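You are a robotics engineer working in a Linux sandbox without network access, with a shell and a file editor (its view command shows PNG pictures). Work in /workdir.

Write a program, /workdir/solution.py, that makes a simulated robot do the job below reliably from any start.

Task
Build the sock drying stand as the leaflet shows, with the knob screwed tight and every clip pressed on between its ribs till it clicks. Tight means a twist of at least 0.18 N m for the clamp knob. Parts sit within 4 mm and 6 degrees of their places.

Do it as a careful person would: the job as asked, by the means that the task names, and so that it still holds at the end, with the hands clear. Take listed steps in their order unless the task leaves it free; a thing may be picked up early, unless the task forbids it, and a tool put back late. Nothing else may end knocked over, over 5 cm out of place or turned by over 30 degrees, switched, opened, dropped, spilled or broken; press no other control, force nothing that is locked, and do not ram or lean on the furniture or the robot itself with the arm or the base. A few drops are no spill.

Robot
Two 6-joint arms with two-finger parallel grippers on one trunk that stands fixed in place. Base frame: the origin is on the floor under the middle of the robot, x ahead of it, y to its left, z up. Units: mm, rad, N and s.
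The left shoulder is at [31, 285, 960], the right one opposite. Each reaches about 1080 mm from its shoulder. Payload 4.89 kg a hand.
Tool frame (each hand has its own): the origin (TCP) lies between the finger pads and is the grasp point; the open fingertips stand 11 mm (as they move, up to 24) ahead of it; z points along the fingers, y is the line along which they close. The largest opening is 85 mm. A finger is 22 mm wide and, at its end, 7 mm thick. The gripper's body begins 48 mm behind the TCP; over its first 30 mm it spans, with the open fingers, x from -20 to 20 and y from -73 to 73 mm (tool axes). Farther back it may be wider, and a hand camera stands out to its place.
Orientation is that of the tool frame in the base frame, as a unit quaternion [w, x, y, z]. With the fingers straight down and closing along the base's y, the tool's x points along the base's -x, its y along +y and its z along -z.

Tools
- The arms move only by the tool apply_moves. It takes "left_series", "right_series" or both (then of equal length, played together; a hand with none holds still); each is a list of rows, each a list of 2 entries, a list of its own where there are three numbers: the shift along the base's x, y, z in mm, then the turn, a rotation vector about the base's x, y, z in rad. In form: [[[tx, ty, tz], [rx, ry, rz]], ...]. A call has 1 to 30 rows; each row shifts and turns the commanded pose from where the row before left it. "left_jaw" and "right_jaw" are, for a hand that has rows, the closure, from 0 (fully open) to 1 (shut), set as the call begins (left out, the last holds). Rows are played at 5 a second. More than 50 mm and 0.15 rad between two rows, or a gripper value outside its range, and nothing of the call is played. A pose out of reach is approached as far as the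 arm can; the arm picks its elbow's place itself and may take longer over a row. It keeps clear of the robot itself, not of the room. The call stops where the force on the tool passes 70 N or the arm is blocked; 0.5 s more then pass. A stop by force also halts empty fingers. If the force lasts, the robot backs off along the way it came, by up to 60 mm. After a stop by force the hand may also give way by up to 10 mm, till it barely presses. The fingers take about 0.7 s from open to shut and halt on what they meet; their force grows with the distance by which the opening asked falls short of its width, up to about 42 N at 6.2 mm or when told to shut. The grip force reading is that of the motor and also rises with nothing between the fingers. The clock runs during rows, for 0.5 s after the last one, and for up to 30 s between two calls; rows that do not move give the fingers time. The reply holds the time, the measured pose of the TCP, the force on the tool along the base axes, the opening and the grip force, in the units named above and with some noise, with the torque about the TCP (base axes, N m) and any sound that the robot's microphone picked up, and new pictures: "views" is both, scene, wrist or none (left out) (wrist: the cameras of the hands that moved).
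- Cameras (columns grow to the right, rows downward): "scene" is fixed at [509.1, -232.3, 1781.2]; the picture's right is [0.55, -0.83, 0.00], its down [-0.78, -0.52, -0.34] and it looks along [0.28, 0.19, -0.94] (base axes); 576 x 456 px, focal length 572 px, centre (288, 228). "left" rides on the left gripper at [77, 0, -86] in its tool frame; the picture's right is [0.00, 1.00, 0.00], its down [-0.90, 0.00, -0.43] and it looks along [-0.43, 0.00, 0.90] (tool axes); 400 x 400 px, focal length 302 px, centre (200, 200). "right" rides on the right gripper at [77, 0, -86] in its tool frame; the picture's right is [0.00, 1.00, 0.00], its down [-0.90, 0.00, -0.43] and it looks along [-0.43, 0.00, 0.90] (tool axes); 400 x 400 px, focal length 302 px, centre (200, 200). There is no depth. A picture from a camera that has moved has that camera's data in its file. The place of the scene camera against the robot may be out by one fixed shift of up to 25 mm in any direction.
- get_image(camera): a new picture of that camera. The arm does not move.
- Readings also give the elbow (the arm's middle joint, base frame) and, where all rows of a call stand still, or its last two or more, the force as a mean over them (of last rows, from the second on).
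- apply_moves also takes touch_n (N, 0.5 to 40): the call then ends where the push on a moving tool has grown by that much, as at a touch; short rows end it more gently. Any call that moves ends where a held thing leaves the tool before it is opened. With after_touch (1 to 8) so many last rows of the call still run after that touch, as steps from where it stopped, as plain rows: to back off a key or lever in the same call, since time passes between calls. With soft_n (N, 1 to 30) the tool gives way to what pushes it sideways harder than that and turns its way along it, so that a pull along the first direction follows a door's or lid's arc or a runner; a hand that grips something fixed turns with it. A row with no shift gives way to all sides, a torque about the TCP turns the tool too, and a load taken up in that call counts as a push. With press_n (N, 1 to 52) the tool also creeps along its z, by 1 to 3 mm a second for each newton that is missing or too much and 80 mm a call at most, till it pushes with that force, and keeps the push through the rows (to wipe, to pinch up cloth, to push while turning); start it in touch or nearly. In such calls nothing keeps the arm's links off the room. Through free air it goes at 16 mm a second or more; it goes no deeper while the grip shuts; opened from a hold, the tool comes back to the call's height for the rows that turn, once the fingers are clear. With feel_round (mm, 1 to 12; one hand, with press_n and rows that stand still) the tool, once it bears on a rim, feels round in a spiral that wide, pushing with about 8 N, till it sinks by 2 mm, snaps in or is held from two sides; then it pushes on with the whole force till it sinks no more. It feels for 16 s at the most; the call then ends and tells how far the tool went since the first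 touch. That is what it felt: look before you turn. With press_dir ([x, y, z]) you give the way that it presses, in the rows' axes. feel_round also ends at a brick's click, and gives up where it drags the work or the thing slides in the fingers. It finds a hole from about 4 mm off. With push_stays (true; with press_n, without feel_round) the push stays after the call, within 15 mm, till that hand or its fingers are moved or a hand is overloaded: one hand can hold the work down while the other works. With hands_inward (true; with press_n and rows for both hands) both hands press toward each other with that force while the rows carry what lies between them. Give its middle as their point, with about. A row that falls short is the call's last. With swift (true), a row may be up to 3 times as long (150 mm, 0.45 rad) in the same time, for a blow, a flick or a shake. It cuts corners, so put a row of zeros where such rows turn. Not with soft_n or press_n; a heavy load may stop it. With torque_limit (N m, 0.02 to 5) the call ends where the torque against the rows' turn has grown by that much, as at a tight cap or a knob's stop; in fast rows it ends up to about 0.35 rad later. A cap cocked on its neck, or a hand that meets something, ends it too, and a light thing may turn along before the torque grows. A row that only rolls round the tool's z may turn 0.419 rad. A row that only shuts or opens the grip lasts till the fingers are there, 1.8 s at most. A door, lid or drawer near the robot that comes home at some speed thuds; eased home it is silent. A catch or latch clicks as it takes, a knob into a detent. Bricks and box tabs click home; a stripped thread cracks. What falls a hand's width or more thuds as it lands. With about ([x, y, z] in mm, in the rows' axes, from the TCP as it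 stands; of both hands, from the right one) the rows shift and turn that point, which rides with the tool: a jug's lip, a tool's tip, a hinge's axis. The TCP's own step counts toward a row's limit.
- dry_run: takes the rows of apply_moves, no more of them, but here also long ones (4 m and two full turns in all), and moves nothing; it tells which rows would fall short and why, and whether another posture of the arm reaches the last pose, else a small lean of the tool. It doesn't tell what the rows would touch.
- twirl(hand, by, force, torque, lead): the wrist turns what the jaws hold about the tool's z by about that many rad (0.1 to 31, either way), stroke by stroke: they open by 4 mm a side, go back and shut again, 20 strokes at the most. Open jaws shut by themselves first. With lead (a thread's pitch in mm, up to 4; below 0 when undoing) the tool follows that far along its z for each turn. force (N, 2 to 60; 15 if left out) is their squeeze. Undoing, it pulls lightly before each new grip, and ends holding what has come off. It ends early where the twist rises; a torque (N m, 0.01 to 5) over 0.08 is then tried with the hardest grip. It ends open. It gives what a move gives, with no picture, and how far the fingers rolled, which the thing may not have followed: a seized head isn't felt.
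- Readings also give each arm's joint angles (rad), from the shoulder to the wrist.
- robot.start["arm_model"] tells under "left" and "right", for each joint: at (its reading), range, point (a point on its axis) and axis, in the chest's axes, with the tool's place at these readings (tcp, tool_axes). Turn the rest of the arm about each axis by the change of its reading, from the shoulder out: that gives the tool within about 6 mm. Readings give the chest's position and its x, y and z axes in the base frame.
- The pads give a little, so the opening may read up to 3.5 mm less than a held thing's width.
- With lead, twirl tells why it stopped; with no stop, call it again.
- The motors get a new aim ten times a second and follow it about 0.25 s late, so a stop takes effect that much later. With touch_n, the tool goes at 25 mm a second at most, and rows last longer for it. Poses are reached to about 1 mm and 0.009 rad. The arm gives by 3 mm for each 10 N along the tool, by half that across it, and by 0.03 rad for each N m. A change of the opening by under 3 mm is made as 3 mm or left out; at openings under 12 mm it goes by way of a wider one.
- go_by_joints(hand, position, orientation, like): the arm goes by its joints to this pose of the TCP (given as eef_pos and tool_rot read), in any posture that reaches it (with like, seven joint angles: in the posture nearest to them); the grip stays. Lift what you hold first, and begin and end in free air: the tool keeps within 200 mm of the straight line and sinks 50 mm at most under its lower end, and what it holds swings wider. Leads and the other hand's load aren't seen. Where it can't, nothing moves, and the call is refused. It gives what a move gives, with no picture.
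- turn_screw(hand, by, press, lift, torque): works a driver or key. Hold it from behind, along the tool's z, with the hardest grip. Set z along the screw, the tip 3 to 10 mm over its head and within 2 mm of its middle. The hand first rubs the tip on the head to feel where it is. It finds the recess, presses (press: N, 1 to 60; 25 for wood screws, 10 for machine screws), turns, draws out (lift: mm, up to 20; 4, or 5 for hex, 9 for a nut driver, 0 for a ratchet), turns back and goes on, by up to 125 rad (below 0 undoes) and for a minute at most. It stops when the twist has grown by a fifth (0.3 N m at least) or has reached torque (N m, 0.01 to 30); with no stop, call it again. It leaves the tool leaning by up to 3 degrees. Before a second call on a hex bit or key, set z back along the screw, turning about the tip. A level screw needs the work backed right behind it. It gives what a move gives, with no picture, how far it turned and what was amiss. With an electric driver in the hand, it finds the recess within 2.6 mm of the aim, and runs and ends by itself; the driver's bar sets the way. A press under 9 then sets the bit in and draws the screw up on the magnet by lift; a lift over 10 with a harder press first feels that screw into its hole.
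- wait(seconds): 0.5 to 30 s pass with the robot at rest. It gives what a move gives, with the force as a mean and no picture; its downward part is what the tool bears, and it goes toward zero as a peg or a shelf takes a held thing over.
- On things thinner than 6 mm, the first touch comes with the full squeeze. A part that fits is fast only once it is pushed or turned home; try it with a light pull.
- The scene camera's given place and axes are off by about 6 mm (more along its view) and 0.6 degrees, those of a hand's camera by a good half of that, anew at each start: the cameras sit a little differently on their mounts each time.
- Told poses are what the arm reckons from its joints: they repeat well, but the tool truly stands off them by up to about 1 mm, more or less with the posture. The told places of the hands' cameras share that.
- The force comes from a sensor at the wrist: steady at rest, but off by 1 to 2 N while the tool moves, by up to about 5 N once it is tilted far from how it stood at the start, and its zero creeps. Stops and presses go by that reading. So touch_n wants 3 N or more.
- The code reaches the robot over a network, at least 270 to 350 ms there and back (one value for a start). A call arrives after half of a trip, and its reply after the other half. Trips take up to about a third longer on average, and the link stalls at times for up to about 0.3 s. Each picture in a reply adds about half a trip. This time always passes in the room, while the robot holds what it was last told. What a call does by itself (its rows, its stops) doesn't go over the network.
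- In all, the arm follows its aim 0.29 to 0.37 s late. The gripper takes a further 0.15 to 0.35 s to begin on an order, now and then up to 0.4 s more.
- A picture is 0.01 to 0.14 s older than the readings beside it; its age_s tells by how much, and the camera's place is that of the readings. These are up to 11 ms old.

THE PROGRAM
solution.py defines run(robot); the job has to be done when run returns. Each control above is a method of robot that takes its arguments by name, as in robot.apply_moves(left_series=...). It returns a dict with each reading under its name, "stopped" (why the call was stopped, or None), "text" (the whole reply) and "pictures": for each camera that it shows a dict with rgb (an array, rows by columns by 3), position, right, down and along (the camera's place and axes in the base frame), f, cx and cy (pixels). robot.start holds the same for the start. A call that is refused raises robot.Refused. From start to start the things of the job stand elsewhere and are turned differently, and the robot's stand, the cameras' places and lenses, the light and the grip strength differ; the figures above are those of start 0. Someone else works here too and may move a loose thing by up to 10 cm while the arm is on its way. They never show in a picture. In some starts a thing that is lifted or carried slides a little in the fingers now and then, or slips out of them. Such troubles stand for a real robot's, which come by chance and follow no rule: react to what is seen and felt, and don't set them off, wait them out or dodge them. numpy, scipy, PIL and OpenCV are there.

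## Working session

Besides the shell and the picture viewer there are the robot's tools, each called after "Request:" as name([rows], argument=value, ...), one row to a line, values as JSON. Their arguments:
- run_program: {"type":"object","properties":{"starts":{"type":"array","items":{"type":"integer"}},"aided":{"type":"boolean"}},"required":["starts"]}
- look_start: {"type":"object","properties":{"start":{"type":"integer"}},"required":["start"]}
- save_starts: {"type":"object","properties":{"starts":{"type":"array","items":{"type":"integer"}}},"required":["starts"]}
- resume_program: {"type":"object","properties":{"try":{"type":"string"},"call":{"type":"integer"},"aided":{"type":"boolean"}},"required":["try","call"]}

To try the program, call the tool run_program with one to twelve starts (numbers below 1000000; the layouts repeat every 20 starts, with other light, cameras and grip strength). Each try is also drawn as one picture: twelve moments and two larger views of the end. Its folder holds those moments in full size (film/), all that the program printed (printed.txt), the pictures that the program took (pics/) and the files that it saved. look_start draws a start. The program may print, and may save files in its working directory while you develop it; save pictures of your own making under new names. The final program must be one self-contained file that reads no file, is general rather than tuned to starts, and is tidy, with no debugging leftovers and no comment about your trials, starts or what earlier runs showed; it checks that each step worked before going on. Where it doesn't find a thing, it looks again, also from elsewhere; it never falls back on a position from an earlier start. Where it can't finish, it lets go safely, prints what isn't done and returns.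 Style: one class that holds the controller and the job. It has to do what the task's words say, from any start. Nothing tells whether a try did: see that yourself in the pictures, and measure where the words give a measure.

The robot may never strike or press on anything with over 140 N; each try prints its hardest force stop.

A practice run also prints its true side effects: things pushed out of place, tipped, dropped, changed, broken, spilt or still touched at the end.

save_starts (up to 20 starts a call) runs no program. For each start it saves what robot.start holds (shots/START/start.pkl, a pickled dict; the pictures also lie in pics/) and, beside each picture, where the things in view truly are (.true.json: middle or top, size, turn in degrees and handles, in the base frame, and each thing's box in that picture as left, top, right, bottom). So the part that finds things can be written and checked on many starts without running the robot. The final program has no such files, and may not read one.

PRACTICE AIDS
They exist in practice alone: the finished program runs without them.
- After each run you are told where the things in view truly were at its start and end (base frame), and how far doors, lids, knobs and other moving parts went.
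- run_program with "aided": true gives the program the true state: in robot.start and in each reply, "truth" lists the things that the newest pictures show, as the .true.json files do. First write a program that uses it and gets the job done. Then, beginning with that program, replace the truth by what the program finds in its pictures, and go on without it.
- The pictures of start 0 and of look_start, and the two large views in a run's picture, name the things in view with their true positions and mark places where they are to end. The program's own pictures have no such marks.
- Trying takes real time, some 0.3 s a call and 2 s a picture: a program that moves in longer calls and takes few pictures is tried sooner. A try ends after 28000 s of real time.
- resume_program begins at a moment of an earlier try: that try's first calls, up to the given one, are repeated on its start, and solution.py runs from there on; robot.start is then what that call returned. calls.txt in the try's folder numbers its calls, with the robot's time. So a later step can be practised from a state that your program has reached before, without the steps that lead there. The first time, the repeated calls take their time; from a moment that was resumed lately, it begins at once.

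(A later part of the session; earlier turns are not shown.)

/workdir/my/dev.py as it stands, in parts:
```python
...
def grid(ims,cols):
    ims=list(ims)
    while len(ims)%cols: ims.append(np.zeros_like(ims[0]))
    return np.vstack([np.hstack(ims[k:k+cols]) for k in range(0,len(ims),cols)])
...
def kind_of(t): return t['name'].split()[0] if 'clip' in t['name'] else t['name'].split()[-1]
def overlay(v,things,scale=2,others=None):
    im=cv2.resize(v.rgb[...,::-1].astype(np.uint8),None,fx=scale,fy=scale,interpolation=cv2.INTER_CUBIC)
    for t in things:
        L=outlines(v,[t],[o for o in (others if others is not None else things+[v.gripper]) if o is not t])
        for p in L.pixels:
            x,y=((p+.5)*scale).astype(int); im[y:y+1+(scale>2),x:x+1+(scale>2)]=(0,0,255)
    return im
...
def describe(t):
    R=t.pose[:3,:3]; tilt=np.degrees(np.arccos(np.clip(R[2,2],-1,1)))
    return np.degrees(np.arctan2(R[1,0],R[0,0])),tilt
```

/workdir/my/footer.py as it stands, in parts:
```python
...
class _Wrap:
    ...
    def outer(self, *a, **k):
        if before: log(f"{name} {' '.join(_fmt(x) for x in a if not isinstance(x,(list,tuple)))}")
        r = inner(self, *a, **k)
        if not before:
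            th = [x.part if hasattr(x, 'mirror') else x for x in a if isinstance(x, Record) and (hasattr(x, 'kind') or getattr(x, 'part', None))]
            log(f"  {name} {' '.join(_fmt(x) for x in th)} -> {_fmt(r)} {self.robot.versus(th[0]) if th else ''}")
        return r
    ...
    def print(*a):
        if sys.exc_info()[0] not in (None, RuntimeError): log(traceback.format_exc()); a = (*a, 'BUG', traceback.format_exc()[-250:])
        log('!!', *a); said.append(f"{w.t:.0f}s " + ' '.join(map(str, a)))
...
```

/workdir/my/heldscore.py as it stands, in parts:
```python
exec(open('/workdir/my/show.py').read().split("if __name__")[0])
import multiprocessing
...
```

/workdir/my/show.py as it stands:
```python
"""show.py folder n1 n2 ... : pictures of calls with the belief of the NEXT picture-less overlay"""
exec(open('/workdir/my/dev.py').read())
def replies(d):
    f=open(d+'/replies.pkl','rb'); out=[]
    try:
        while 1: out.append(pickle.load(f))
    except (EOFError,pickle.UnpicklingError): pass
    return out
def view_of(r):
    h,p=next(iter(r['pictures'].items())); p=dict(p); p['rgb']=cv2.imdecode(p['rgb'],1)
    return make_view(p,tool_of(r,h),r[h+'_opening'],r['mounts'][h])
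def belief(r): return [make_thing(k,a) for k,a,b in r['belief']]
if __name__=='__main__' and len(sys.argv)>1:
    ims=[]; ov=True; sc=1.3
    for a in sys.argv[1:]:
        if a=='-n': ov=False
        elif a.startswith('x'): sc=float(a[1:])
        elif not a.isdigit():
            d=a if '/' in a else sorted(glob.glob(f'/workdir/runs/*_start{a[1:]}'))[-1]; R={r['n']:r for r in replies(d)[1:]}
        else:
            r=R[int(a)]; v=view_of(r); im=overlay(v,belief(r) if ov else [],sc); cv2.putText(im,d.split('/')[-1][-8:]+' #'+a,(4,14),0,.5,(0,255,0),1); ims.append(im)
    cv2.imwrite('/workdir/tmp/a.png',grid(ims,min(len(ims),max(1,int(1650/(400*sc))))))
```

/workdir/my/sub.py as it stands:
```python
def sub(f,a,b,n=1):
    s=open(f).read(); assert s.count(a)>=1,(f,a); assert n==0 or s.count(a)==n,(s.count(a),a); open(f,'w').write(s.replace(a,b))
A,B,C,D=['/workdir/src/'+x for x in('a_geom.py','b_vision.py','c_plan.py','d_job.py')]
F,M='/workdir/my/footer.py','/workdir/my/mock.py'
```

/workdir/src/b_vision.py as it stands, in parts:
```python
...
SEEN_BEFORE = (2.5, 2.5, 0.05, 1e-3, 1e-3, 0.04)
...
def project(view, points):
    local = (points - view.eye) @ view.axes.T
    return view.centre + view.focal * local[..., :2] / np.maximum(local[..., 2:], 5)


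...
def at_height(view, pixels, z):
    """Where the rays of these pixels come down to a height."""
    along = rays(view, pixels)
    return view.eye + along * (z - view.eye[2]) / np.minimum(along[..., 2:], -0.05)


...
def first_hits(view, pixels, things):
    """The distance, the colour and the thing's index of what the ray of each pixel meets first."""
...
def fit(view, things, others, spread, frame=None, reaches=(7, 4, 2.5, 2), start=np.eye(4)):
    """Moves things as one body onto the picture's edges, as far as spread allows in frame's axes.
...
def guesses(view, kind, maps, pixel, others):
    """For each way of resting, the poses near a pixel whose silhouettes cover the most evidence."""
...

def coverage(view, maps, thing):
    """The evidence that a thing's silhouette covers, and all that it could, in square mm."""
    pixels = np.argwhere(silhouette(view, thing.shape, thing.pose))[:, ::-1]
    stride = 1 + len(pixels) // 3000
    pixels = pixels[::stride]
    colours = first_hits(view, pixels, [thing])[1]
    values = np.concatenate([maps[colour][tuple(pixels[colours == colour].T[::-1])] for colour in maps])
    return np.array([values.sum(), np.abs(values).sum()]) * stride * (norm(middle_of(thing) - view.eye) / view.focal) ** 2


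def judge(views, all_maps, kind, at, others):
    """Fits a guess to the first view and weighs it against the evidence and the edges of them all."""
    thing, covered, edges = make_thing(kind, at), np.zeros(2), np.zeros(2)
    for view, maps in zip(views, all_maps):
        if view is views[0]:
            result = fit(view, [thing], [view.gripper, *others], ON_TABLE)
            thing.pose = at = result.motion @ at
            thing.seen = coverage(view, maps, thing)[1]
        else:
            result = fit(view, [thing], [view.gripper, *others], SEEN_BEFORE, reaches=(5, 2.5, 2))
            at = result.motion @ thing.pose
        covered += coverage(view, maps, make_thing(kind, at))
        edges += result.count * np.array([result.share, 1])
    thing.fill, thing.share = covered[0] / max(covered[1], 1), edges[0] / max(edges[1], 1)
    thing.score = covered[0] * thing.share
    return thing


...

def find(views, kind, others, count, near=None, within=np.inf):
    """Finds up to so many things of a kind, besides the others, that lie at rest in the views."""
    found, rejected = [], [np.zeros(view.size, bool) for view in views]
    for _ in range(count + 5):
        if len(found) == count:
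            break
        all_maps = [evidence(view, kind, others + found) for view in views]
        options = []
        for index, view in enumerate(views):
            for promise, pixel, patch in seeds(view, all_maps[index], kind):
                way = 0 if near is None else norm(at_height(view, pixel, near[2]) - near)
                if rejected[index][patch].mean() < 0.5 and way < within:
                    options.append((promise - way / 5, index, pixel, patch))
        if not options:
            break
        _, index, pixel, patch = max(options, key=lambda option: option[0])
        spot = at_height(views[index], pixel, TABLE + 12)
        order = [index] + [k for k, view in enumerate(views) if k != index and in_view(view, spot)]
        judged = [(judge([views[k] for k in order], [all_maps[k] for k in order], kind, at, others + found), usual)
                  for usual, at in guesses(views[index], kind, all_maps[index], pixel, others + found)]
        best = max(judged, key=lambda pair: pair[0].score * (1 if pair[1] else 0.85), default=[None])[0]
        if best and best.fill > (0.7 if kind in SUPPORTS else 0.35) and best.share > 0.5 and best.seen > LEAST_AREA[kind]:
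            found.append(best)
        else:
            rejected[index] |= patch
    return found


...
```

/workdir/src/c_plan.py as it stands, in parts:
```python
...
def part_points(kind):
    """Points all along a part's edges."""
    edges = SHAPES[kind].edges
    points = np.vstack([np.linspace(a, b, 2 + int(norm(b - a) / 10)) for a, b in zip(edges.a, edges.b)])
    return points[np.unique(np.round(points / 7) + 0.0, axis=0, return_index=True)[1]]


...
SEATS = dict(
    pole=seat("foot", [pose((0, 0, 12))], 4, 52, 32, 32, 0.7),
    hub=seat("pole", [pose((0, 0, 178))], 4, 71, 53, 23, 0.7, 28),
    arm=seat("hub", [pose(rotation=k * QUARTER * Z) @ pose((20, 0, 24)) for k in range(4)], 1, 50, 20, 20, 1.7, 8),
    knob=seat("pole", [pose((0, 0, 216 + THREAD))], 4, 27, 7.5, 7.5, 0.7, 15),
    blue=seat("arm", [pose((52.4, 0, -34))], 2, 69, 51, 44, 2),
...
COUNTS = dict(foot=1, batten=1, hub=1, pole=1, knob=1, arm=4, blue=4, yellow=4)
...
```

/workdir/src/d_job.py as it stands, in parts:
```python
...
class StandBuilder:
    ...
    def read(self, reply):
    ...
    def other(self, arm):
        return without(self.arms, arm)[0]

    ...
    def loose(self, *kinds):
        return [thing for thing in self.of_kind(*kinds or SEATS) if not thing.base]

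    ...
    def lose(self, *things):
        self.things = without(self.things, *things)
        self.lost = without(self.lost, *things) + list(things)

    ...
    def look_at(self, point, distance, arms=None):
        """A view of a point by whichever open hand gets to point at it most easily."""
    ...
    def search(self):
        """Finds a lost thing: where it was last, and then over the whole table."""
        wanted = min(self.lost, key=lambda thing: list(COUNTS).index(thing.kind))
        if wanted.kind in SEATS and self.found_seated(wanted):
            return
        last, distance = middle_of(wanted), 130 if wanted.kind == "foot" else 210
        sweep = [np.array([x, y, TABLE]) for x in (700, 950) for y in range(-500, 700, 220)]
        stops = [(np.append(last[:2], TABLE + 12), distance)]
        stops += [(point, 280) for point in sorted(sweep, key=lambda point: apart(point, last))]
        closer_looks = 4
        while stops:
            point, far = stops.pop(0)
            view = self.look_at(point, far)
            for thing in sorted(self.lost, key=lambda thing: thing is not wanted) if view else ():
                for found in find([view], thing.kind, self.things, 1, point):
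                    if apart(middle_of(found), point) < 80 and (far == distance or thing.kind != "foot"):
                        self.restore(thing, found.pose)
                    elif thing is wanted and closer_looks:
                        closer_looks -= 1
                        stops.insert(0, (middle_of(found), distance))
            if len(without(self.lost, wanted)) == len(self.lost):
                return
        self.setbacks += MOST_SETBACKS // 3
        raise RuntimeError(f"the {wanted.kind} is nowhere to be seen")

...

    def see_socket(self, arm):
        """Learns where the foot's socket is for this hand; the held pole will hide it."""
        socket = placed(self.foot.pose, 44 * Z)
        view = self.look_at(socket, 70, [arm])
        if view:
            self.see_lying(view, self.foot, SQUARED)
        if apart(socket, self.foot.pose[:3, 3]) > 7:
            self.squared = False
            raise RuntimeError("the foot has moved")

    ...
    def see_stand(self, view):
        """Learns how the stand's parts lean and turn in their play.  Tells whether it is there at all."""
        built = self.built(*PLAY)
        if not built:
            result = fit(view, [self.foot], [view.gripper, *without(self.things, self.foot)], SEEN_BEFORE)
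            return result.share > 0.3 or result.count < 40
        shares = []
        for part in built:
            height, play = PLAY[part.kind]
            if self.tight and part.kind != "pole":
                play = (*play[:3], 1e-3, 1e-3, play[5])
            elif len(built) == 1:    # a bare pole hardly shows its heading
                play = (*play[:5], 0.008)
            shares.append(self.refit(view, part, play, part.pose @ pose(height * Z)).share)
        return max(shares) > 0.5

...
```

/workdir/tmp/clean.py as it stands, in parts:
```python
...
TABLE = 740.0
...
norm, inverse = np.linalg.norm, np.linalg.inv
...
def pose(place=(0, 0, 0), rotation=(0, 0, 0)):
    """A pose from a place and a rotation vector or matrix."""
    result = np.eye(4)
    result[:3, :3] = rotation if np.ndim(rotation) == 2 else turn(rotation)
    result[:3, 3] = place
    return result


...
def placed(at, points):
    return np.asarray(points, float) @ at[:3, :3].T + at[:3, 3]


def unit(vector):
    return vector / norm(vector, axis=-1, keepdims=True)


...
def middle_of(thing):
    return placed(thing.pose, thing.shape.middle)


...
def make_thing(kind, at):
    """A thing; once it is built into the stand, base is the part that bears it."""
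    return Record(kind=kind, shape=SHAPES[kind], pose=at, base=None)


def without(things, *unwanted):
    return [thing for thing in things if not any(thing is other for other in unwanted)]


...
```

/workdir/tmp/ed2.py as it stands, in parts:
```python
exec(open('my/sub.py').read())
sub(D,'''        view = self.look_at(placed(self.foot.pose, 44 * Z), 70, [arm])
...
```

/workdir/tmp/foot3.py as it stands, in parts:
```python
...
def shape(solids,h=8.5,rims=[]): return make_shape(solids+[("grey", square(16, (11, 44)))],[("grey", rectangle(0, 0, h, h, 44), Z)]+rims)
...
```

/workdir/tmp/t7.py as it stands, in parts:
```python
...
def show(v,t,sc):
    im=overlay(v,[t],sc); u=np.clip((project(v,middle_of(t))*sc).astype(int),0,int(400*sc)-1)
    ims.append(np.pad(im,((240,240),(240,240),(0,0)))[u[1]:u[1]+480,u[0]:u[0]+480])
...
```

```bash
cd /workdir && for s in 117 119; do echo == $s; grep -n "^!!\|^search\|restore" runs/009_start$s/log.txt | cut -c1-130 | head -24; done; grep -n -A4 "^search" runs/009_start117/log.txt | tail -12 | cut -c1-110;  grep -n -A4 "^search" runs/009_start119/log.txt | tail -12 | cut -c1-110
```

```text
== 117
8:search 
11:  restore foot@[884.0, 172.0, 740.0] -> None err[-0.4, 0.9, -0.0] yaw24/23.0 tilt0/0
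87:!! Setback: the fingers did not get the yellow.
88:search 
91:  restore yellow@[838.0, -77.0, 748.0] -> None err[-1.1, -3.2, 0.0] yaw-74/-172.0 tilt90/90
148:!! Setback: the pole does not go into its seat.
189:!! Setback: the pole does not go into its seat.
207:!! Setback: the pole slipped out of the hand.
208:search 
212:  restore pole@[778.0, 87.0, 753.0] -> None err[-1.9, -1.2, -0.0] yaw-166/21.0 tilt90/90
257:!! Setback: the pole does not go into its seat.
311:!! Setback: the pole did not stay in its seat.
312:search 
315:  restore pole@[794.0, 187.0, 753.0] -> None err[-8.0, -30.9, -5.0] yaw-130/-107.0 tilt90/95
361:!! Setback: the pole does not go into its seat.
368:search 
391:!! Setback: the pole is nowhere to be seen.
392:search 
414:!! Setback: the pole is nowhere to be seen.
415:search 
435:!! Setback: the pole is nowhere to be seen.
437:!! Not done: 1 x pole, 1 x hub, 4 x arm, 1 x knob, 4 x blue, 4 x yellow, the knob is not tight.
== 119
8:search 
11:  restore foot@[776.0, 99.0, 740.0] -> None err[-0.7, 1.6, -0.0] yaw46/-131.0 tilt0/0
54:!! Setback: the pole does not go into its seat.
95:!! Setback: the pole does not go into its seat.
136:!! Setback: the pole does not go into its seat.
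154:!! Setback: the pole slipped out of the hand.
155:search 
158:  restore pole@[709.0, 71.0, 753.0] -> None err[1.0, 0.8, -0.0] yaw16/176.0 tilt90/90
203:!! Setback: the pole does not go into its seat.
221:!! Setback: the pole slipped out of the hand.
222:search 
224:  restore pole@[760.0, 135.0, 764.0] -> None err[0.7, -0.3, 4.0] yaw89/79.0 tilt90/85
233:!! Setback: the pole slipped out of the hand.
234:search 
237:  restore pole@[747.0, 154.0, 753.0] -> None err[1.1, 1.0, -7.0] yaw-62/99.0 tilt90/85
259:!! Setback: the pole slipped out of the hand.
260:search 
262:  restore pole@[670.0, 364.0, 753.0] -> None err[0.4, 1.2, -0.0] yaw105/-90.0 tilt90/90
295:!! Setback: the pole does not go into its seat.
302:search 
305:  restore pole@[790.0, -13.0, 753.0] -> None err[-0.6, 1.2, -3.0] yaw125/43.0 tilt90/93
309:!! Setback: the blue is not where it was.
310:search 
312:  restore blue@[969.0, -114.0, 740.0] -> None err[-0.1, 1.3, 0.5] yaw126/-54.0 tilt0/0
--
392:search 
393-    #230 t910.9 cpu0.1 l n12 {} p[519.5, 450.3, 1050.0] F[-0.8, -0.7, 0.3] Tz0.0 o85.2 g0.1  left joints a
394-    #231 t915.9 cpu0.0 r n20 {'views': 'wrist', 'right_jaw': 0.0} p[713.4, -42.2, 962.0] F[0.4, -0.3, 0.1]
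395-    #232 t919.5 cpu0.8 r n8 {'views': 'wrist', 'right_jaw': 0.0} p[700.4, -60.4, 1020.7] F[0.4, 0.4, 0.0] 
396-    #233 t922.6 cpu0.7 r n6 {'views': 'wrist', 'right_jaw': 0.0} p[638.3, 104.6, 1007.2] F[1.6, 0.2, 0.6] 
--
415:search 
416-    #251 t981.5 cpu0.0 l n17 {'views': 'wrist', 'left_jaw': 0.0} p[663.1, -6.7, 952.2] F[-1.3, -1.3, 0.8] 
417-    #252 t984.4 cpu0.7 l n5 {'views': 'wrist', 'left_jaw': 0.0} p[700.3, -60.2, 1019.8] F[-0.9, -0.7, 0.1]
418-    #253 t991.2 cpu0.7 l n25 {'views': 'wrist', 'left_jaw': 0.0} p[700.0, 160.0, 1019.9] F[-1.1, -1.3, 0.3
419-    #254 t994.5 cpu0.0 l n10 {'views': 'wrist', 'left_jaw': 0.0} p[810.8, 15.5, 971.5] F[-2.2, -2.4, 1.4] 
414-    #206 t874.1 cpu3.0 r n14 {'views': 'wrist', 'right_jaw': 0.0} p[852.1, -118.1, 962.3] F[-0.2, -0.1, -0
415-  restore pole@[796.0, -17.0, 753.0] -> None err[-0.8, 1.3, -3.0] yaw117/28.0 tilt90/92
416-!! Setback: no hand can get at the pole.
417:search 
418-    #207 t879.5 cpu2.7 r n8 {'views': 'wrist', 'right_jaw': 0.0} p[851.3, -118.7, 962.8] F[0.8, 0.3, -0.7]
419-  restore pole@[797.0, -16.0, 753.0] -> None err[-1.2, 2.4, -3.0] yaw83/28.0 tilt90/92
420-!! Setback: no hand can get at the pole.
421:search 
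422-    #208 t884.9 cpu2.6 r n8 {'views': 'wrist', 'right_jaw': 0.0} p[850.7, -117.9, 962.1] F[0.4, 0.2, -0.1]
423-  restore pole@[798.0, -16.0, 753.0] -> None err[-0.2, 1.8, -3.0] yaw97/28.0 tilt90/92
424-!! Setback: no hand can get at the pole.
425-    #209 t892.1 cpu2.7 r n13 {} p[520.1, -450.0, 1050.0] F[0.0, 0.8, 0.1] Tz-0.01 o85.2 g0.1  right joints
```

```bash
cd /workdir && sed -n 312,315p runs/009_start117/log.txt | cut -c1-60; sed -n 222,237p runs/009_start119/log.txt | cut -c1-100;  sed -n 302,305p runs/009_start119/log.txt | cut -c1-60; sed -n 361,372p runs/009_start117/log.txt | cut -c1-130; python3 my/show.py s117 231 232 251 s119 206 207 208 -n
```

```text
search 
    #176 t697.5 cpu0.1 l n10 {'views': 'wrist', 'left_jaw': 
    #177 t700.8 cpu0.9 l n6 {'views': 'wrist', 'left_jaw': 0
  restore pole@[794.0, 187.0, 753.0] -> None err[-8.0, -30.9
search 
    #125 t527.4 cpu0.0 l n11 {'views': 'wrist', 'left_jaw': 0.0} p[717.7, -7.0, 962.5] F[-0.5, 0.0, 
  restore pole@[760.0, 135.0, 764.0] -> None err[0.7, -0.3, 4.0] yaw89/79.0 tilt90/85
carry_out plan(pole@[760.0, 135.0, 764.0] up[-1.0, 0.0, -0.0] left w16 dir[0.0, 0.0, -1.0] cost3.4 S
    #126 t531.3 cpu1.0 l n9 {'views': 'wrist', 'left_jaw': 0.6} p[765.4, 30.6, 831.4] F[-0.3, 0.0, 0
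  refit pole@[757.0, 137.0, 764.0] -> fit(n215 s0.78 w0.59) err[-0.9, 1.9, 4.0] yaw-84/79.0 tilt90/8
take left pole@[757.0, 137.0, 764.0] .
    #127 t534.9 cpu0.1 l n12 {'touch_n': 4.5} p[763.6, 32.4, 782.9] F[-0.7, 0.7, 0.1] Tz0.02 o34.1 g
    #128 t536.6 cpu0.0 l n1 {'left_jaw': 1.0} p[763.7, 32.4, 783.0] F[0.0, 0.1, 0.5] Tz0.01 o16.1 g3
set_down left [713.4, 438.4, 753.0] hd-90.0 up[-1.0, 0.0, 0.0] [765.2, 30.2, 843.5] hd93.1 up[-0.0, 
    #129 t538.7 cpu0.0 l n13 {'views': 'wrist'} p[767.7, 143.1, 846.3] F[-0.3, 0.5, 0.1] Tz0.01 o0.0
!! Setback: the pole slipped out of the hand.
search 
    #130 t541.3 cpu0.0 l n8 {'views': 'wrist', 'left_jaw': 0.0} p[768.2, 133.0, 962.2] F[0.2, 0.4, -
    #131 t544.7 cpu0.7 l n8 {'views': 'wrist', 'left_jaw': 0.0} p[765.6, 34.9, 962.7] F[0.1, 0.6, 0.
  restore pole@[747.0, 154.0, 753.0] -> None err[1.1, 1.0, -7.0] yaw-62/99.0 tilt90/85
search 
    #167 t697.2 cpu0.0 r n19 {'views': 'wrist', 'right_jaw':
    #168 t700.5 cpu0.7 r n7 {'views': 'wrist', 'right_jaw': 
  restore pole@[790.0, -13.0, 753.0] -> None err[-0.6, 1.2, 
!! Setback: the pole does not go into its seat.
    #204 t820.0 cpu0.0 r n6 {'touch_n': 4.5} p[691.7, -37.0, 963.8] F[0.5, -0.2, -0.1] Tz-0.04 o16.0 g38.7  right joints allow a t
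put_away right
let_go right
    #205 t822.2 cpu0.1 r n18 {'touch_n': 4.5} p[691.8, -36.1, 944.1] F[1.1, -0.3, 2.8] Tz0.01 o16.0 g38.3 stopped in row 7 (right 
    #206 t823.9 cpu0.0 r n1 {'right_jaw': 0.6} p[691.8, -36.1, 944.3] F[0.3, -0.2, 2.1] Tz-0.02 o34.0 g0.0  right joints allow a t
    #207 t825.9 cpu0.0 r n5 {'views': 'wrist'} p[659.9, -27.0, 978.4] F[0.8, -0.3, 1.1] Tz-0.03 o34.0 g0.0  right joints allow a t
search 
    #208 t829.7 cpu0.0 r n13 {'views': 'wrist', 'right_jaw': 0.0} p[714.3, -42.9, 962.3] F[0.5, 0.6, 0.3] Tz-0.03 o84.8 g0.1  righ
    #209 t834.2 cpu0.4 r n14 {'views': 'wrist', 'right_jaw': 0.0} p[699.8, -59.7, 1020.0] F[0.2, 0.3, -0.3] Tz-0.02 o84.8 g0.0  ri
    #210 t839.4 cpu0.5 r n18 {} p[520.0, -450.2, 1049.9] F[0.6, 0.8, 0.5] Tz-0.01 o84.8 g0.1  right joints allow a turn about the 
    #211 t843.2 cpu0.0 l n14 {'views': 'wrist', 'left_jaw': 0.0} p[699.7, 160.0, 1019.9] F[-1.4, -0.6, 0.2] Tz0.01 o85.2 g0.1  lef
```

View /workdir/tmp/a.png

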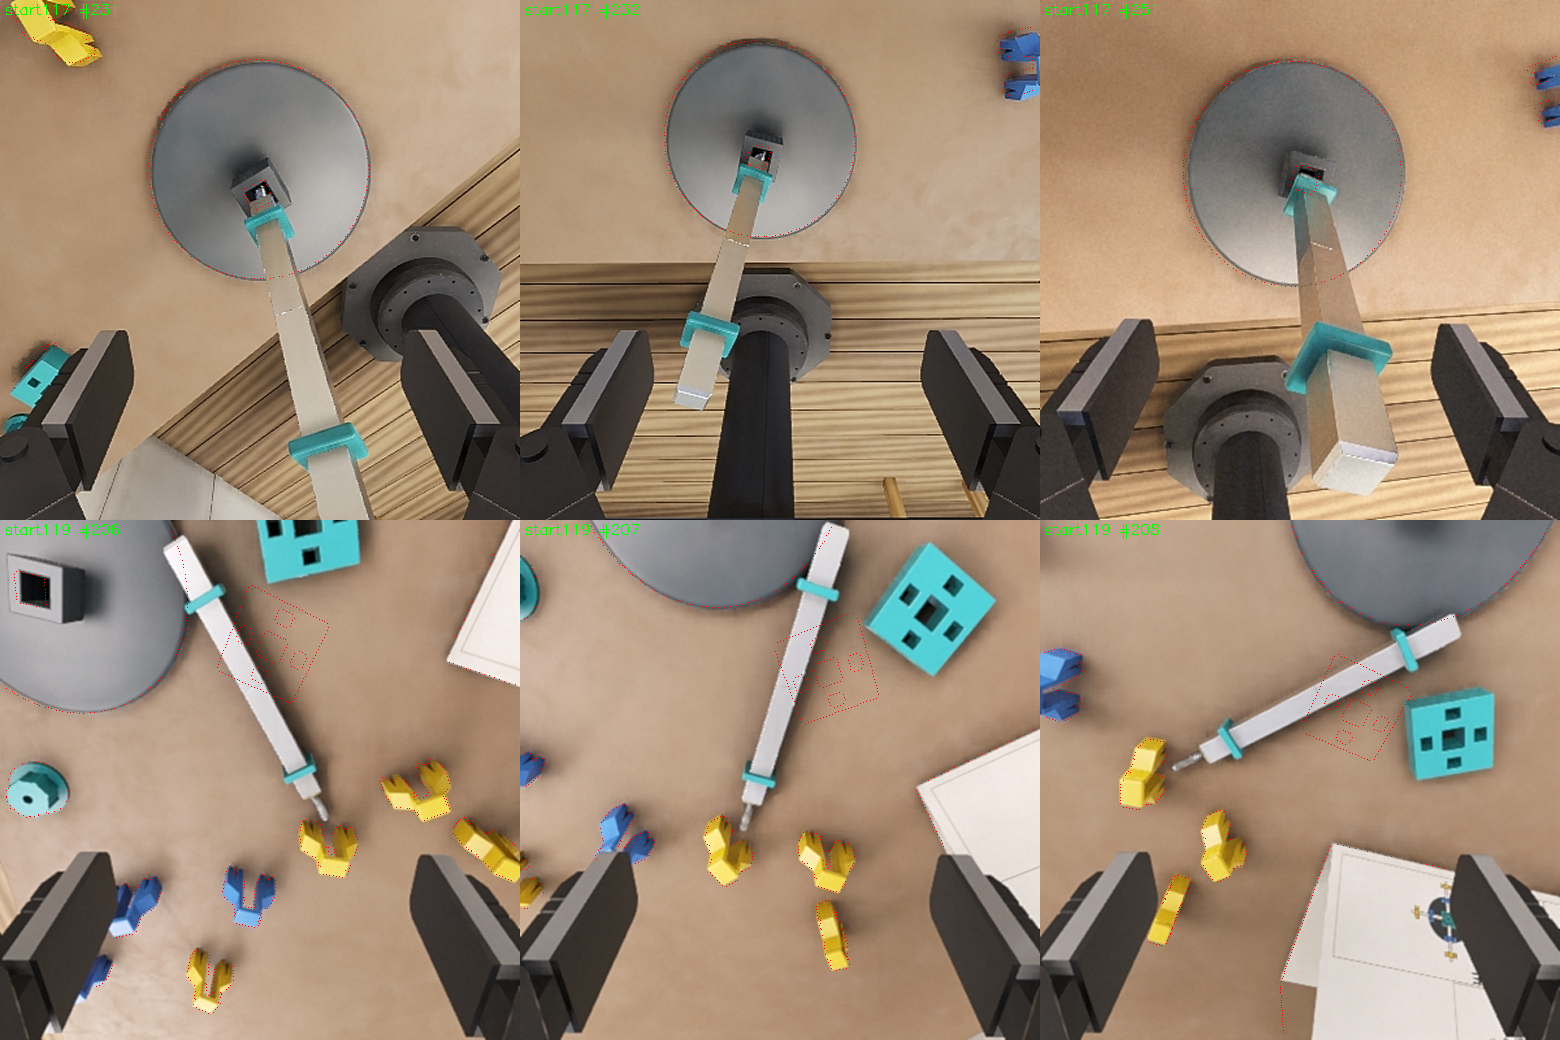

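```bash
cd /workdir && cat > tmp/ed3.py <<'EOF'
exec(open('my/sub.py').read())
sub(B,'''def coverage(view, maps, thing):''','''def settled(view, thing, others):
    """The pose in which a long part, seen in a level one, comes to rest on what lies under it."""
    at, slopes = thing.pose, np.linspace(-0.4, 0.4, 161)
    pixel = project(view, middle_of(thing))
    along = unit(at[:3, thing.shape.half.argmax()] * (1, 1, 0))
    ground = [other for other in others if other.kind in COUNTS and not other.base]
    for _ in range(3):
        middle, points = placed(at, thing.shape.middle), placed(at, part_points(thing.kind))
        overhead = Record(eye=middle + 1e6 * Z, axes=np.array([X, -Y, -Z]), focal=1e6, centre=0)
        heights = np.maximum(overhead.eye[2] - first_hits(overhead, project(overhead, points), ground)[0], TABLE)
        lifts = (heights - points[:, 2] - np.outer(slopes, (points - middle) @ along)).max(1)
        at = (pose(at_height(view, pixel, middle[2] + lifts.min()), slopes[lifts.argmin()] * np.cross(along, Z))
              @ pose(-middle) @ at)
    return at


def coverage(view, maps, thing):''')
sub(B,'''        judged = [(judge([views[k] for k in order], [all_maps[k] for k in order], kind, at, others + found), usual)
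                  for usual, at in guesses(views[index], kind, all_maps[index], pixel, others + found)]
''','''        weigh = functools.partial(judge, [views[k] for k in order], [all_maps[k] for k in order], kind, others + found)
        judged = [(weigh(at), usual) for usual, at in guesses(views[index], kind, all_maps[index], pixel, others + found)]
        for level, usual in list(judged) if near is not None and kind in ("pole", "arm") else ():
            at = settled(views[index], level, others)
            if np.abs(at - level.pose).max() > 2:    # what has been dropped may lean on something
                judged.append((weigh(at), usual))
''')
sub(B,'def judge(views, all_maps, kind, at, others):','def judge(views, all_maps, kind, others, at):')
sub(B,'def find(views, kind, others, count, near=None, within=np.inf):','def find(views, kind, others, count, near=None):')
sub(B,' < 0.5 and way < within:',' < 0.5:')
sub(D,'''            view = self.look_at(point, far)
            for thing in sorted(self.lost, key=lambda thing: thing is not wanted) if view else ():
''','''            view = self.look_at(point, far)
            if not view:
                continue
            self.lose(*[part for part in self.loose() if self.shows_gone(view, part)])
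            for thing in sorted(self.lost, key=lambda thing: thing is not wanted):
''')
sub(D,'''    def see_socket(self, arm):''','''    def shows_gone(self, view, thing):
        """Whether a view shows that a thing is not where it is thought to be."""
        result = fit(view, [thing], [view.gripper, *without(self.things, thing)], SEEN_BEFORE)
        return result.count > 40 and result.share < 0.3

    def see_socket(self, arm):''')
sub(D,'''            result = fit(view, [self.foot], [view.gripper, *without(self.things, self.foot)], SEEN_BEFORE)
            return result.share > 0.3 or result.count < 40
''','''            return not self.shows_gone(view, self.foot)
''')
EOF
python3 tmp/ed3.py; grep -n "within\|judge(" my/*.py | head; cat > my/tfind.py <<'EOF'
"""tfind.py kind sSTART n ... : search's find on a saved picture"""
exec(open('/workdir/my/show.py').read().split("if __name__")[0])
kind=sys.argv[1]; ims=[]
for a in sys.argv[2:]:
    if not a.isdigit():
        d=sorted(glob.glob(f'/workdir/runs/*_start{a[1:]}'))[-1]; R={r['n']:r for r in replies(d)[1:]}; continue
    r=R[int(a)]; v=view_of(r); B=belief(r)
    for t,(k,_,b) in zip(B,r['belief']): t.base=b or None
    res=[(t,fit(v,[t],[v.gripper,*without(B,t)],SEEN_BEFORE)) for t in B if t.kind in SEATS and not t.base]
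    gone=[t for t,x in res if x.count>40 and x.share<.3]; B=without(B,*gone)
    t0=time.time(); F=find([v],kind,B,1,at_height(v,v.centre,752))
    T=r.get('truth') or []; T=T['things'] if isinstance(T,dict) else T
    for f in F:
        mid=middle_of(f) if kind!='arm' else placed(f.pose,(62,0,-1.5)); c=[t for t in T if kind_of(t)==kind]
        t=min(c,key=lambda t:norm(mid-t['centre'])) if c else None
        print(a,'gone',[g.kind for g in gone],'err',t and (mid-t['centre']).round(1),'tilt',round(describe(f)[1]),t and t['tilt'],'share %.2f fill %.2f'%(f.share,f.fill),'%.1fs'%(time.time()-t0))
    if not F: print(a,'none','gone',[g.kind for g in gone])
    ims.append(overlay(v,F,1.3))
cv2.imwrite('/workdir/tmp/a.png',grid(ims,min(3,len(ims))))
EOF
python3 my/tfind.py pole s117 176 177 118 s119 125 130 131 168 206 208
```

```text
176 gone [] err [ 1.1 -4.1 -9. ] tilt 90 92 share 0.98 fill 0.99 0.7s
177 gone [] err [ -3.3 -23.3  10. ] tilt 80 95 share 0.80 fill 0.89 0.7s
118 none gone []
125 gone [] err [0.5 1.1 0. ] tilt 85 85 share 0.94 fill 0.98 0.7s
130 gone [] err [-1.6  2.6  0.1] tilt 85 85 share 0.92 fill 0.96 0.7s
131 none gone []
168 gone ['hub', 'blue'] err [-20.9  23.5  -3. ] tilt 90 93 share 0.72 fill 0.85 0.4s
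206 gone ['hub'] err [-0.4  1.2 -0.6] tilt 92 92 share 0.97 fill 0.96 0.7s
208 gone ['hub'] err [-0.6  1.4 -0.8] tilt 92 92 share 0.95 fill 0.96 0.7s
```

View /workdir/tmp/a.png

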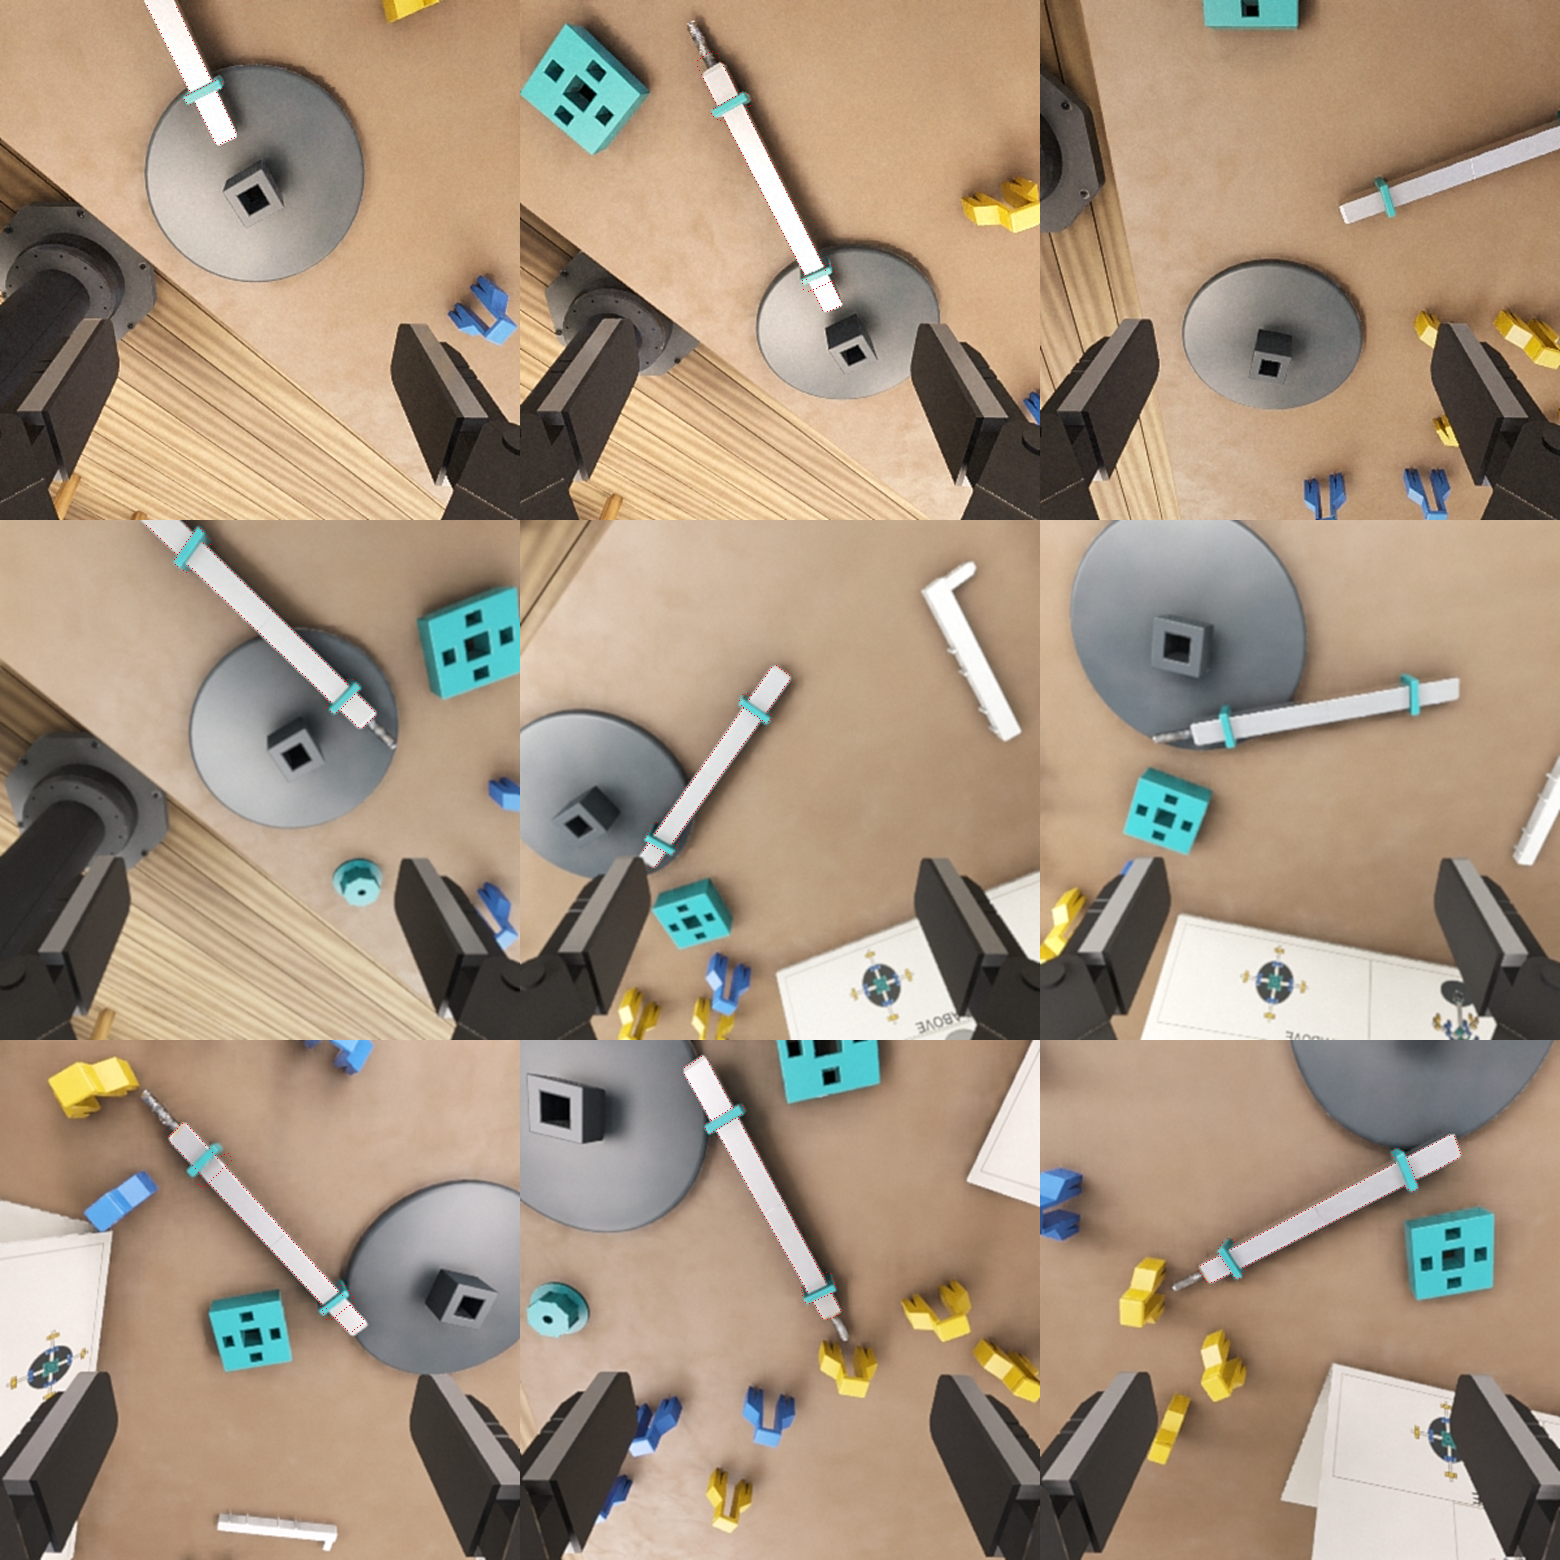

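```bash
cd /workdir && cat > tmp/t1.py <<'EOF'
exec(open('/workdir/my/show.py').read().split("if __name__")[0])
ims=[]
for s,n in ((117,177),(119,168),(117,118),(119,131)):
    R={r['n']:r for r in replies(f'runs/009_start{s}')[1:]}; r=R[n]; v=view_of(r); B=belief(r)
    B=[t for t in B if not(t.kind in SEATS and (x:=fit(v,[t],[v.gripper,*without(B,t)],SEEN_BEFORE)).count>40 and x.share<.3)]
    T=r['truth']; T=T['things'] if isinstance(T,dict) else T; t=[t for t in T if 'pole' in t['name']][0]
    j=judge
    def judge(*a):
        th=j(*a); print('   ',(middle_of(th)-t['centre']).round(),round(describe(th)[1]),'sc %.0f sh %.2f fill %.2f'%(th.score,th.share,th.fill)); return th
    print(s,n); find([v],'pole',B,1,at_height(v,v.centre,752)); judge=j
    ims.append(np.hstack([v.rgb[...,::-1].astype(np.uint8)]+[cv2.cvtColor((v.maps[c]*255).astype(np.uint8),cv2.COLOR_GRAY2BGR) for c in ('white','steel')]))
    px=project(v,np.array(t['centre'])+8*Z).astype(int); print('rgb',v.rgb[px[1],min(px[0],399)],'table',np.median(v.rgb[:250].reshape(-1,3),0))
cv2.imwrite('tmp/a.png',np.vstack(ims))
EOF
python3 tmp/t1.py | head -c 3000
```

```text
117 177
    [ -8. -31.  -5.] 90 sc 2331 sh 0.75 fill 0.87
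    [ -5. -24.  -5.] 90 sc 1679 sh 0.65 fill 0.79
    [-34. -76.   7.] 90 sc 171 sh 0.10 fill 0.61
    [ -3. -23.  10.] 80 sc 2638 sh 0.80 fill 0.89
    [ -5. -24.  -0.] 95 sc 1464 sh 0.59 fill 0.78
    [-29. -68.  23.] 74 sc 161 sh 0.11 fill 0.55
rgb [255. 255. 255.] table [199. 165. 130.]
119 168
    [-16.  18.  -3.] 90 sc 1469 sh 0.63 fill 0.73
    [-21.  23.  -3.] 90 sc 2156 sh 0.72 fill 0.85
    [-17.  18.   2.] 95 sc 1358 sh 0.60 fill 0.72
rgb [220. 218. 221.] table [176. 153. 131.]
117 118
rgb [199. 198. 202.] table [176. 144. 112.]
119 131
rgb [218. 220. 223.] table [184. 160. 136.]
```

View /workdir/tmp/a.png

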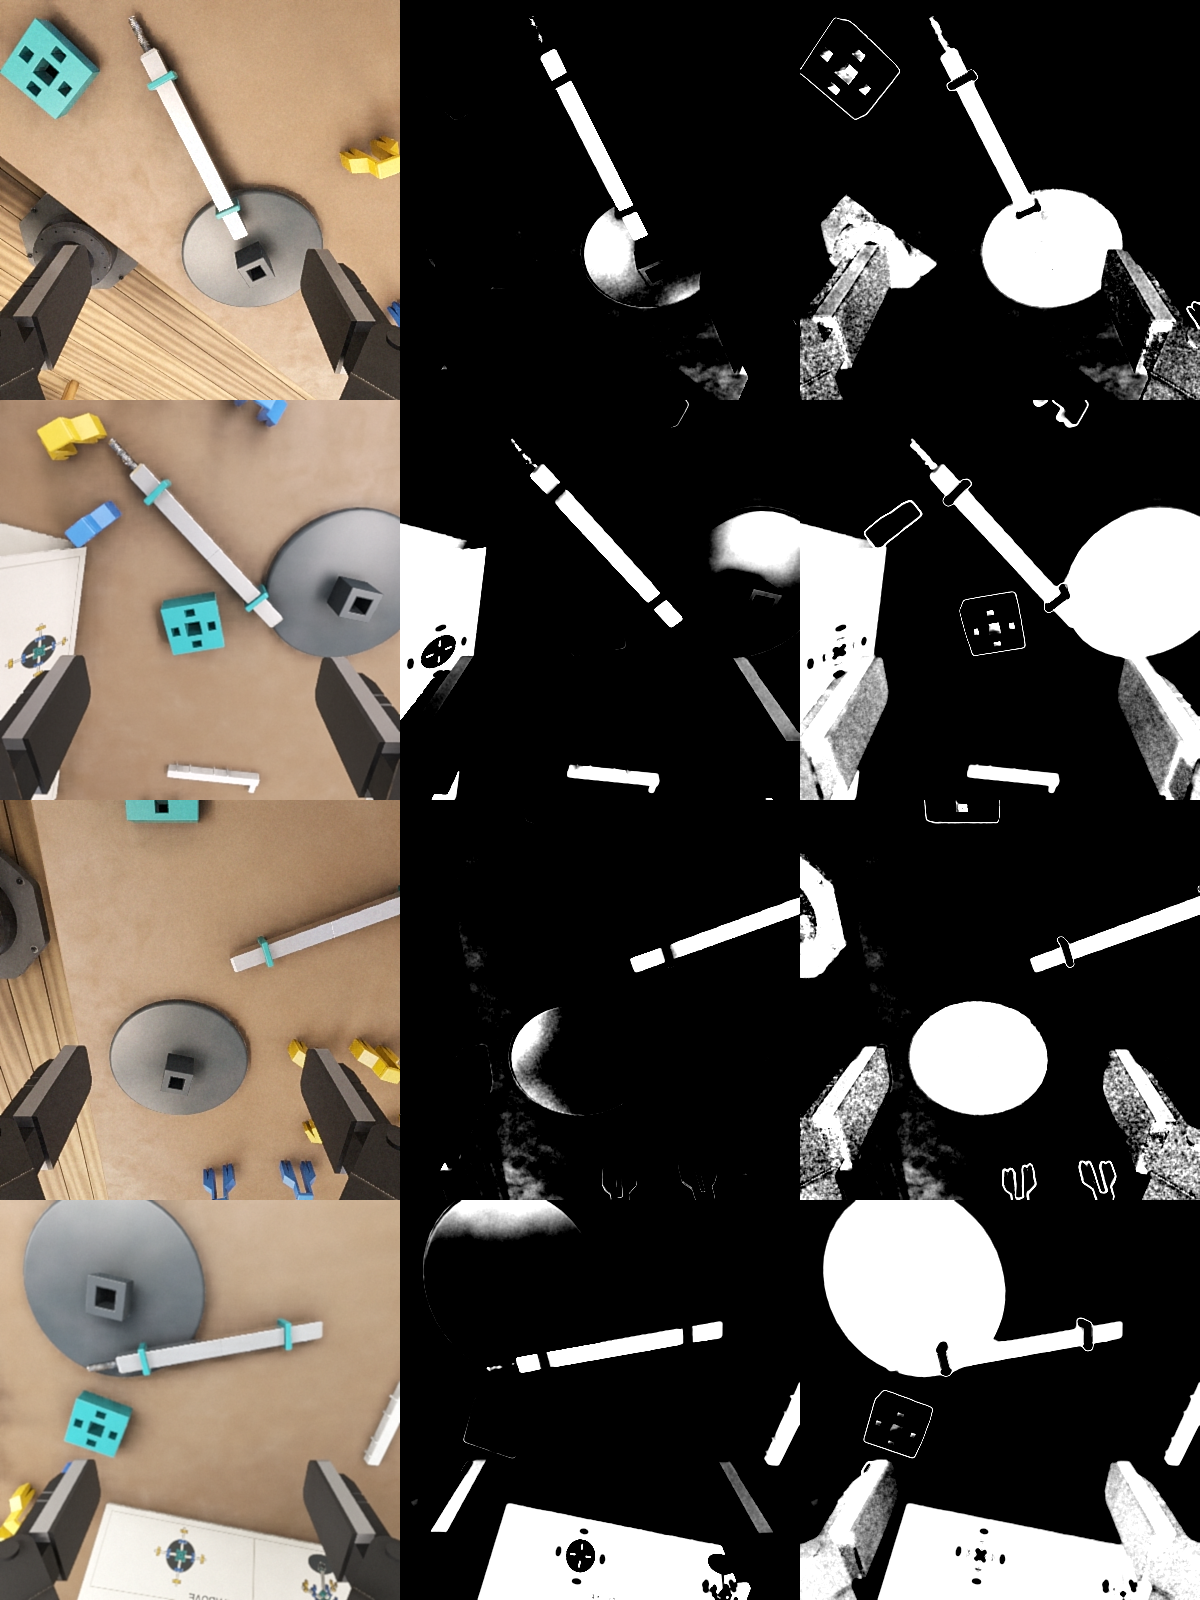

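```bash
cd /workdir && cat > tmp/t1.py <<'EOF'
exec(open('/workdir/my/show.py').read().split("if __name__")[0])
ims=[]
for s,n in ((117,177),(119,168)):
    R={r['n']:r for r in replies(f'runs/009_start{s}')[1:]}; r=R[n]; v=view_of(r); B=belief(r)
    B=[t for t in B if not(t.kind in SEATS and (x:=fit(v,[t],[v.gripper,*without(B,t)],SEEN_BEFORE)).count>40 and x.share<.3)]
    T=r['truth']; T=T['things'] if isinstance(T,dict) else T; t=[t for t in T if 'pole' in t['name']][0]
    j=judge
    def judge(*a):
        th=j(*a); g=make_thing('pole',a[-1]); print('  guess',(middle_of(g)-t['centre']).round(),g.pose[:3,2].round(2),'->',(middle_of(th)-t['centre']).round(),round(describe(th)[1]),'sc %.0f sh %.2f fill %.2f'%(th.score,th.share,th.fill)); ims.append(overlay(v,[g],1.3)); return th
    print(s,n); find([v],'pole',B,1,at_height(v,v.centre,752)); judge=j
cv2.imwrite('tmp/a.png',grid([ims[0],ims[1],ims[6],ims[7]],4)[:400])
EOF
python3 tmp/t1.py | head -c 3000
```

```text
117 177
  guess [ -7. -30.  -5.] [-0.34 -0.94  0.  ] -> [ -8. -31.  -5.] 90 sc 2331 sh 0.75 fill 0.87
  guess [ -4. -20.  -5.] [0.34 0.94 0.  ] -> [ -5. -24.  -5.] 90 sc 1679 sh 0.65 fill 0.79
  guess [-35. -74.   7.] [-0.5  -0.87  0.  ] -> [-34. -76.   7.] 90 sc 171 sh 0.10 fill 0.61
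  guess [ -5. -27.  10.] [-0.32 -0.93  0.17] -> [ -3. -23.  10.] 80 sc 2638 sh 0.80 fill 0.89
  guess [ -4. -23.  -0.] [ 0.32  0.94 -0.08] -> [ -5. -24.  -0.] 95 sc 1464 sh 0.59 fill 0.78
  guess [-29. -69.  23.] [-0.48 -0.83  0.28] -> [-29. -68.  23.] 74 sc 161 sh 0.11 fill 0.55
119 168
  guess [-14.  14.  -3.] [ 0.64 -0.77  0.  ] -> [-16.  18.  -3.] 90 sc 1469 sh 0.63 fill 0.73
  guess [-24.  25.  -3.] [-0.64  0.77  0.  ] -> [-21.  23.  -3.] 90 sc 2156 sh 0.72 fill 0.85
  guess [-15.  16.   2.] [ 0.67 -0.74 -0.08] -> [-17.  18.   2.] 95 sc 1358 sh 0.60 fill 0.72
```

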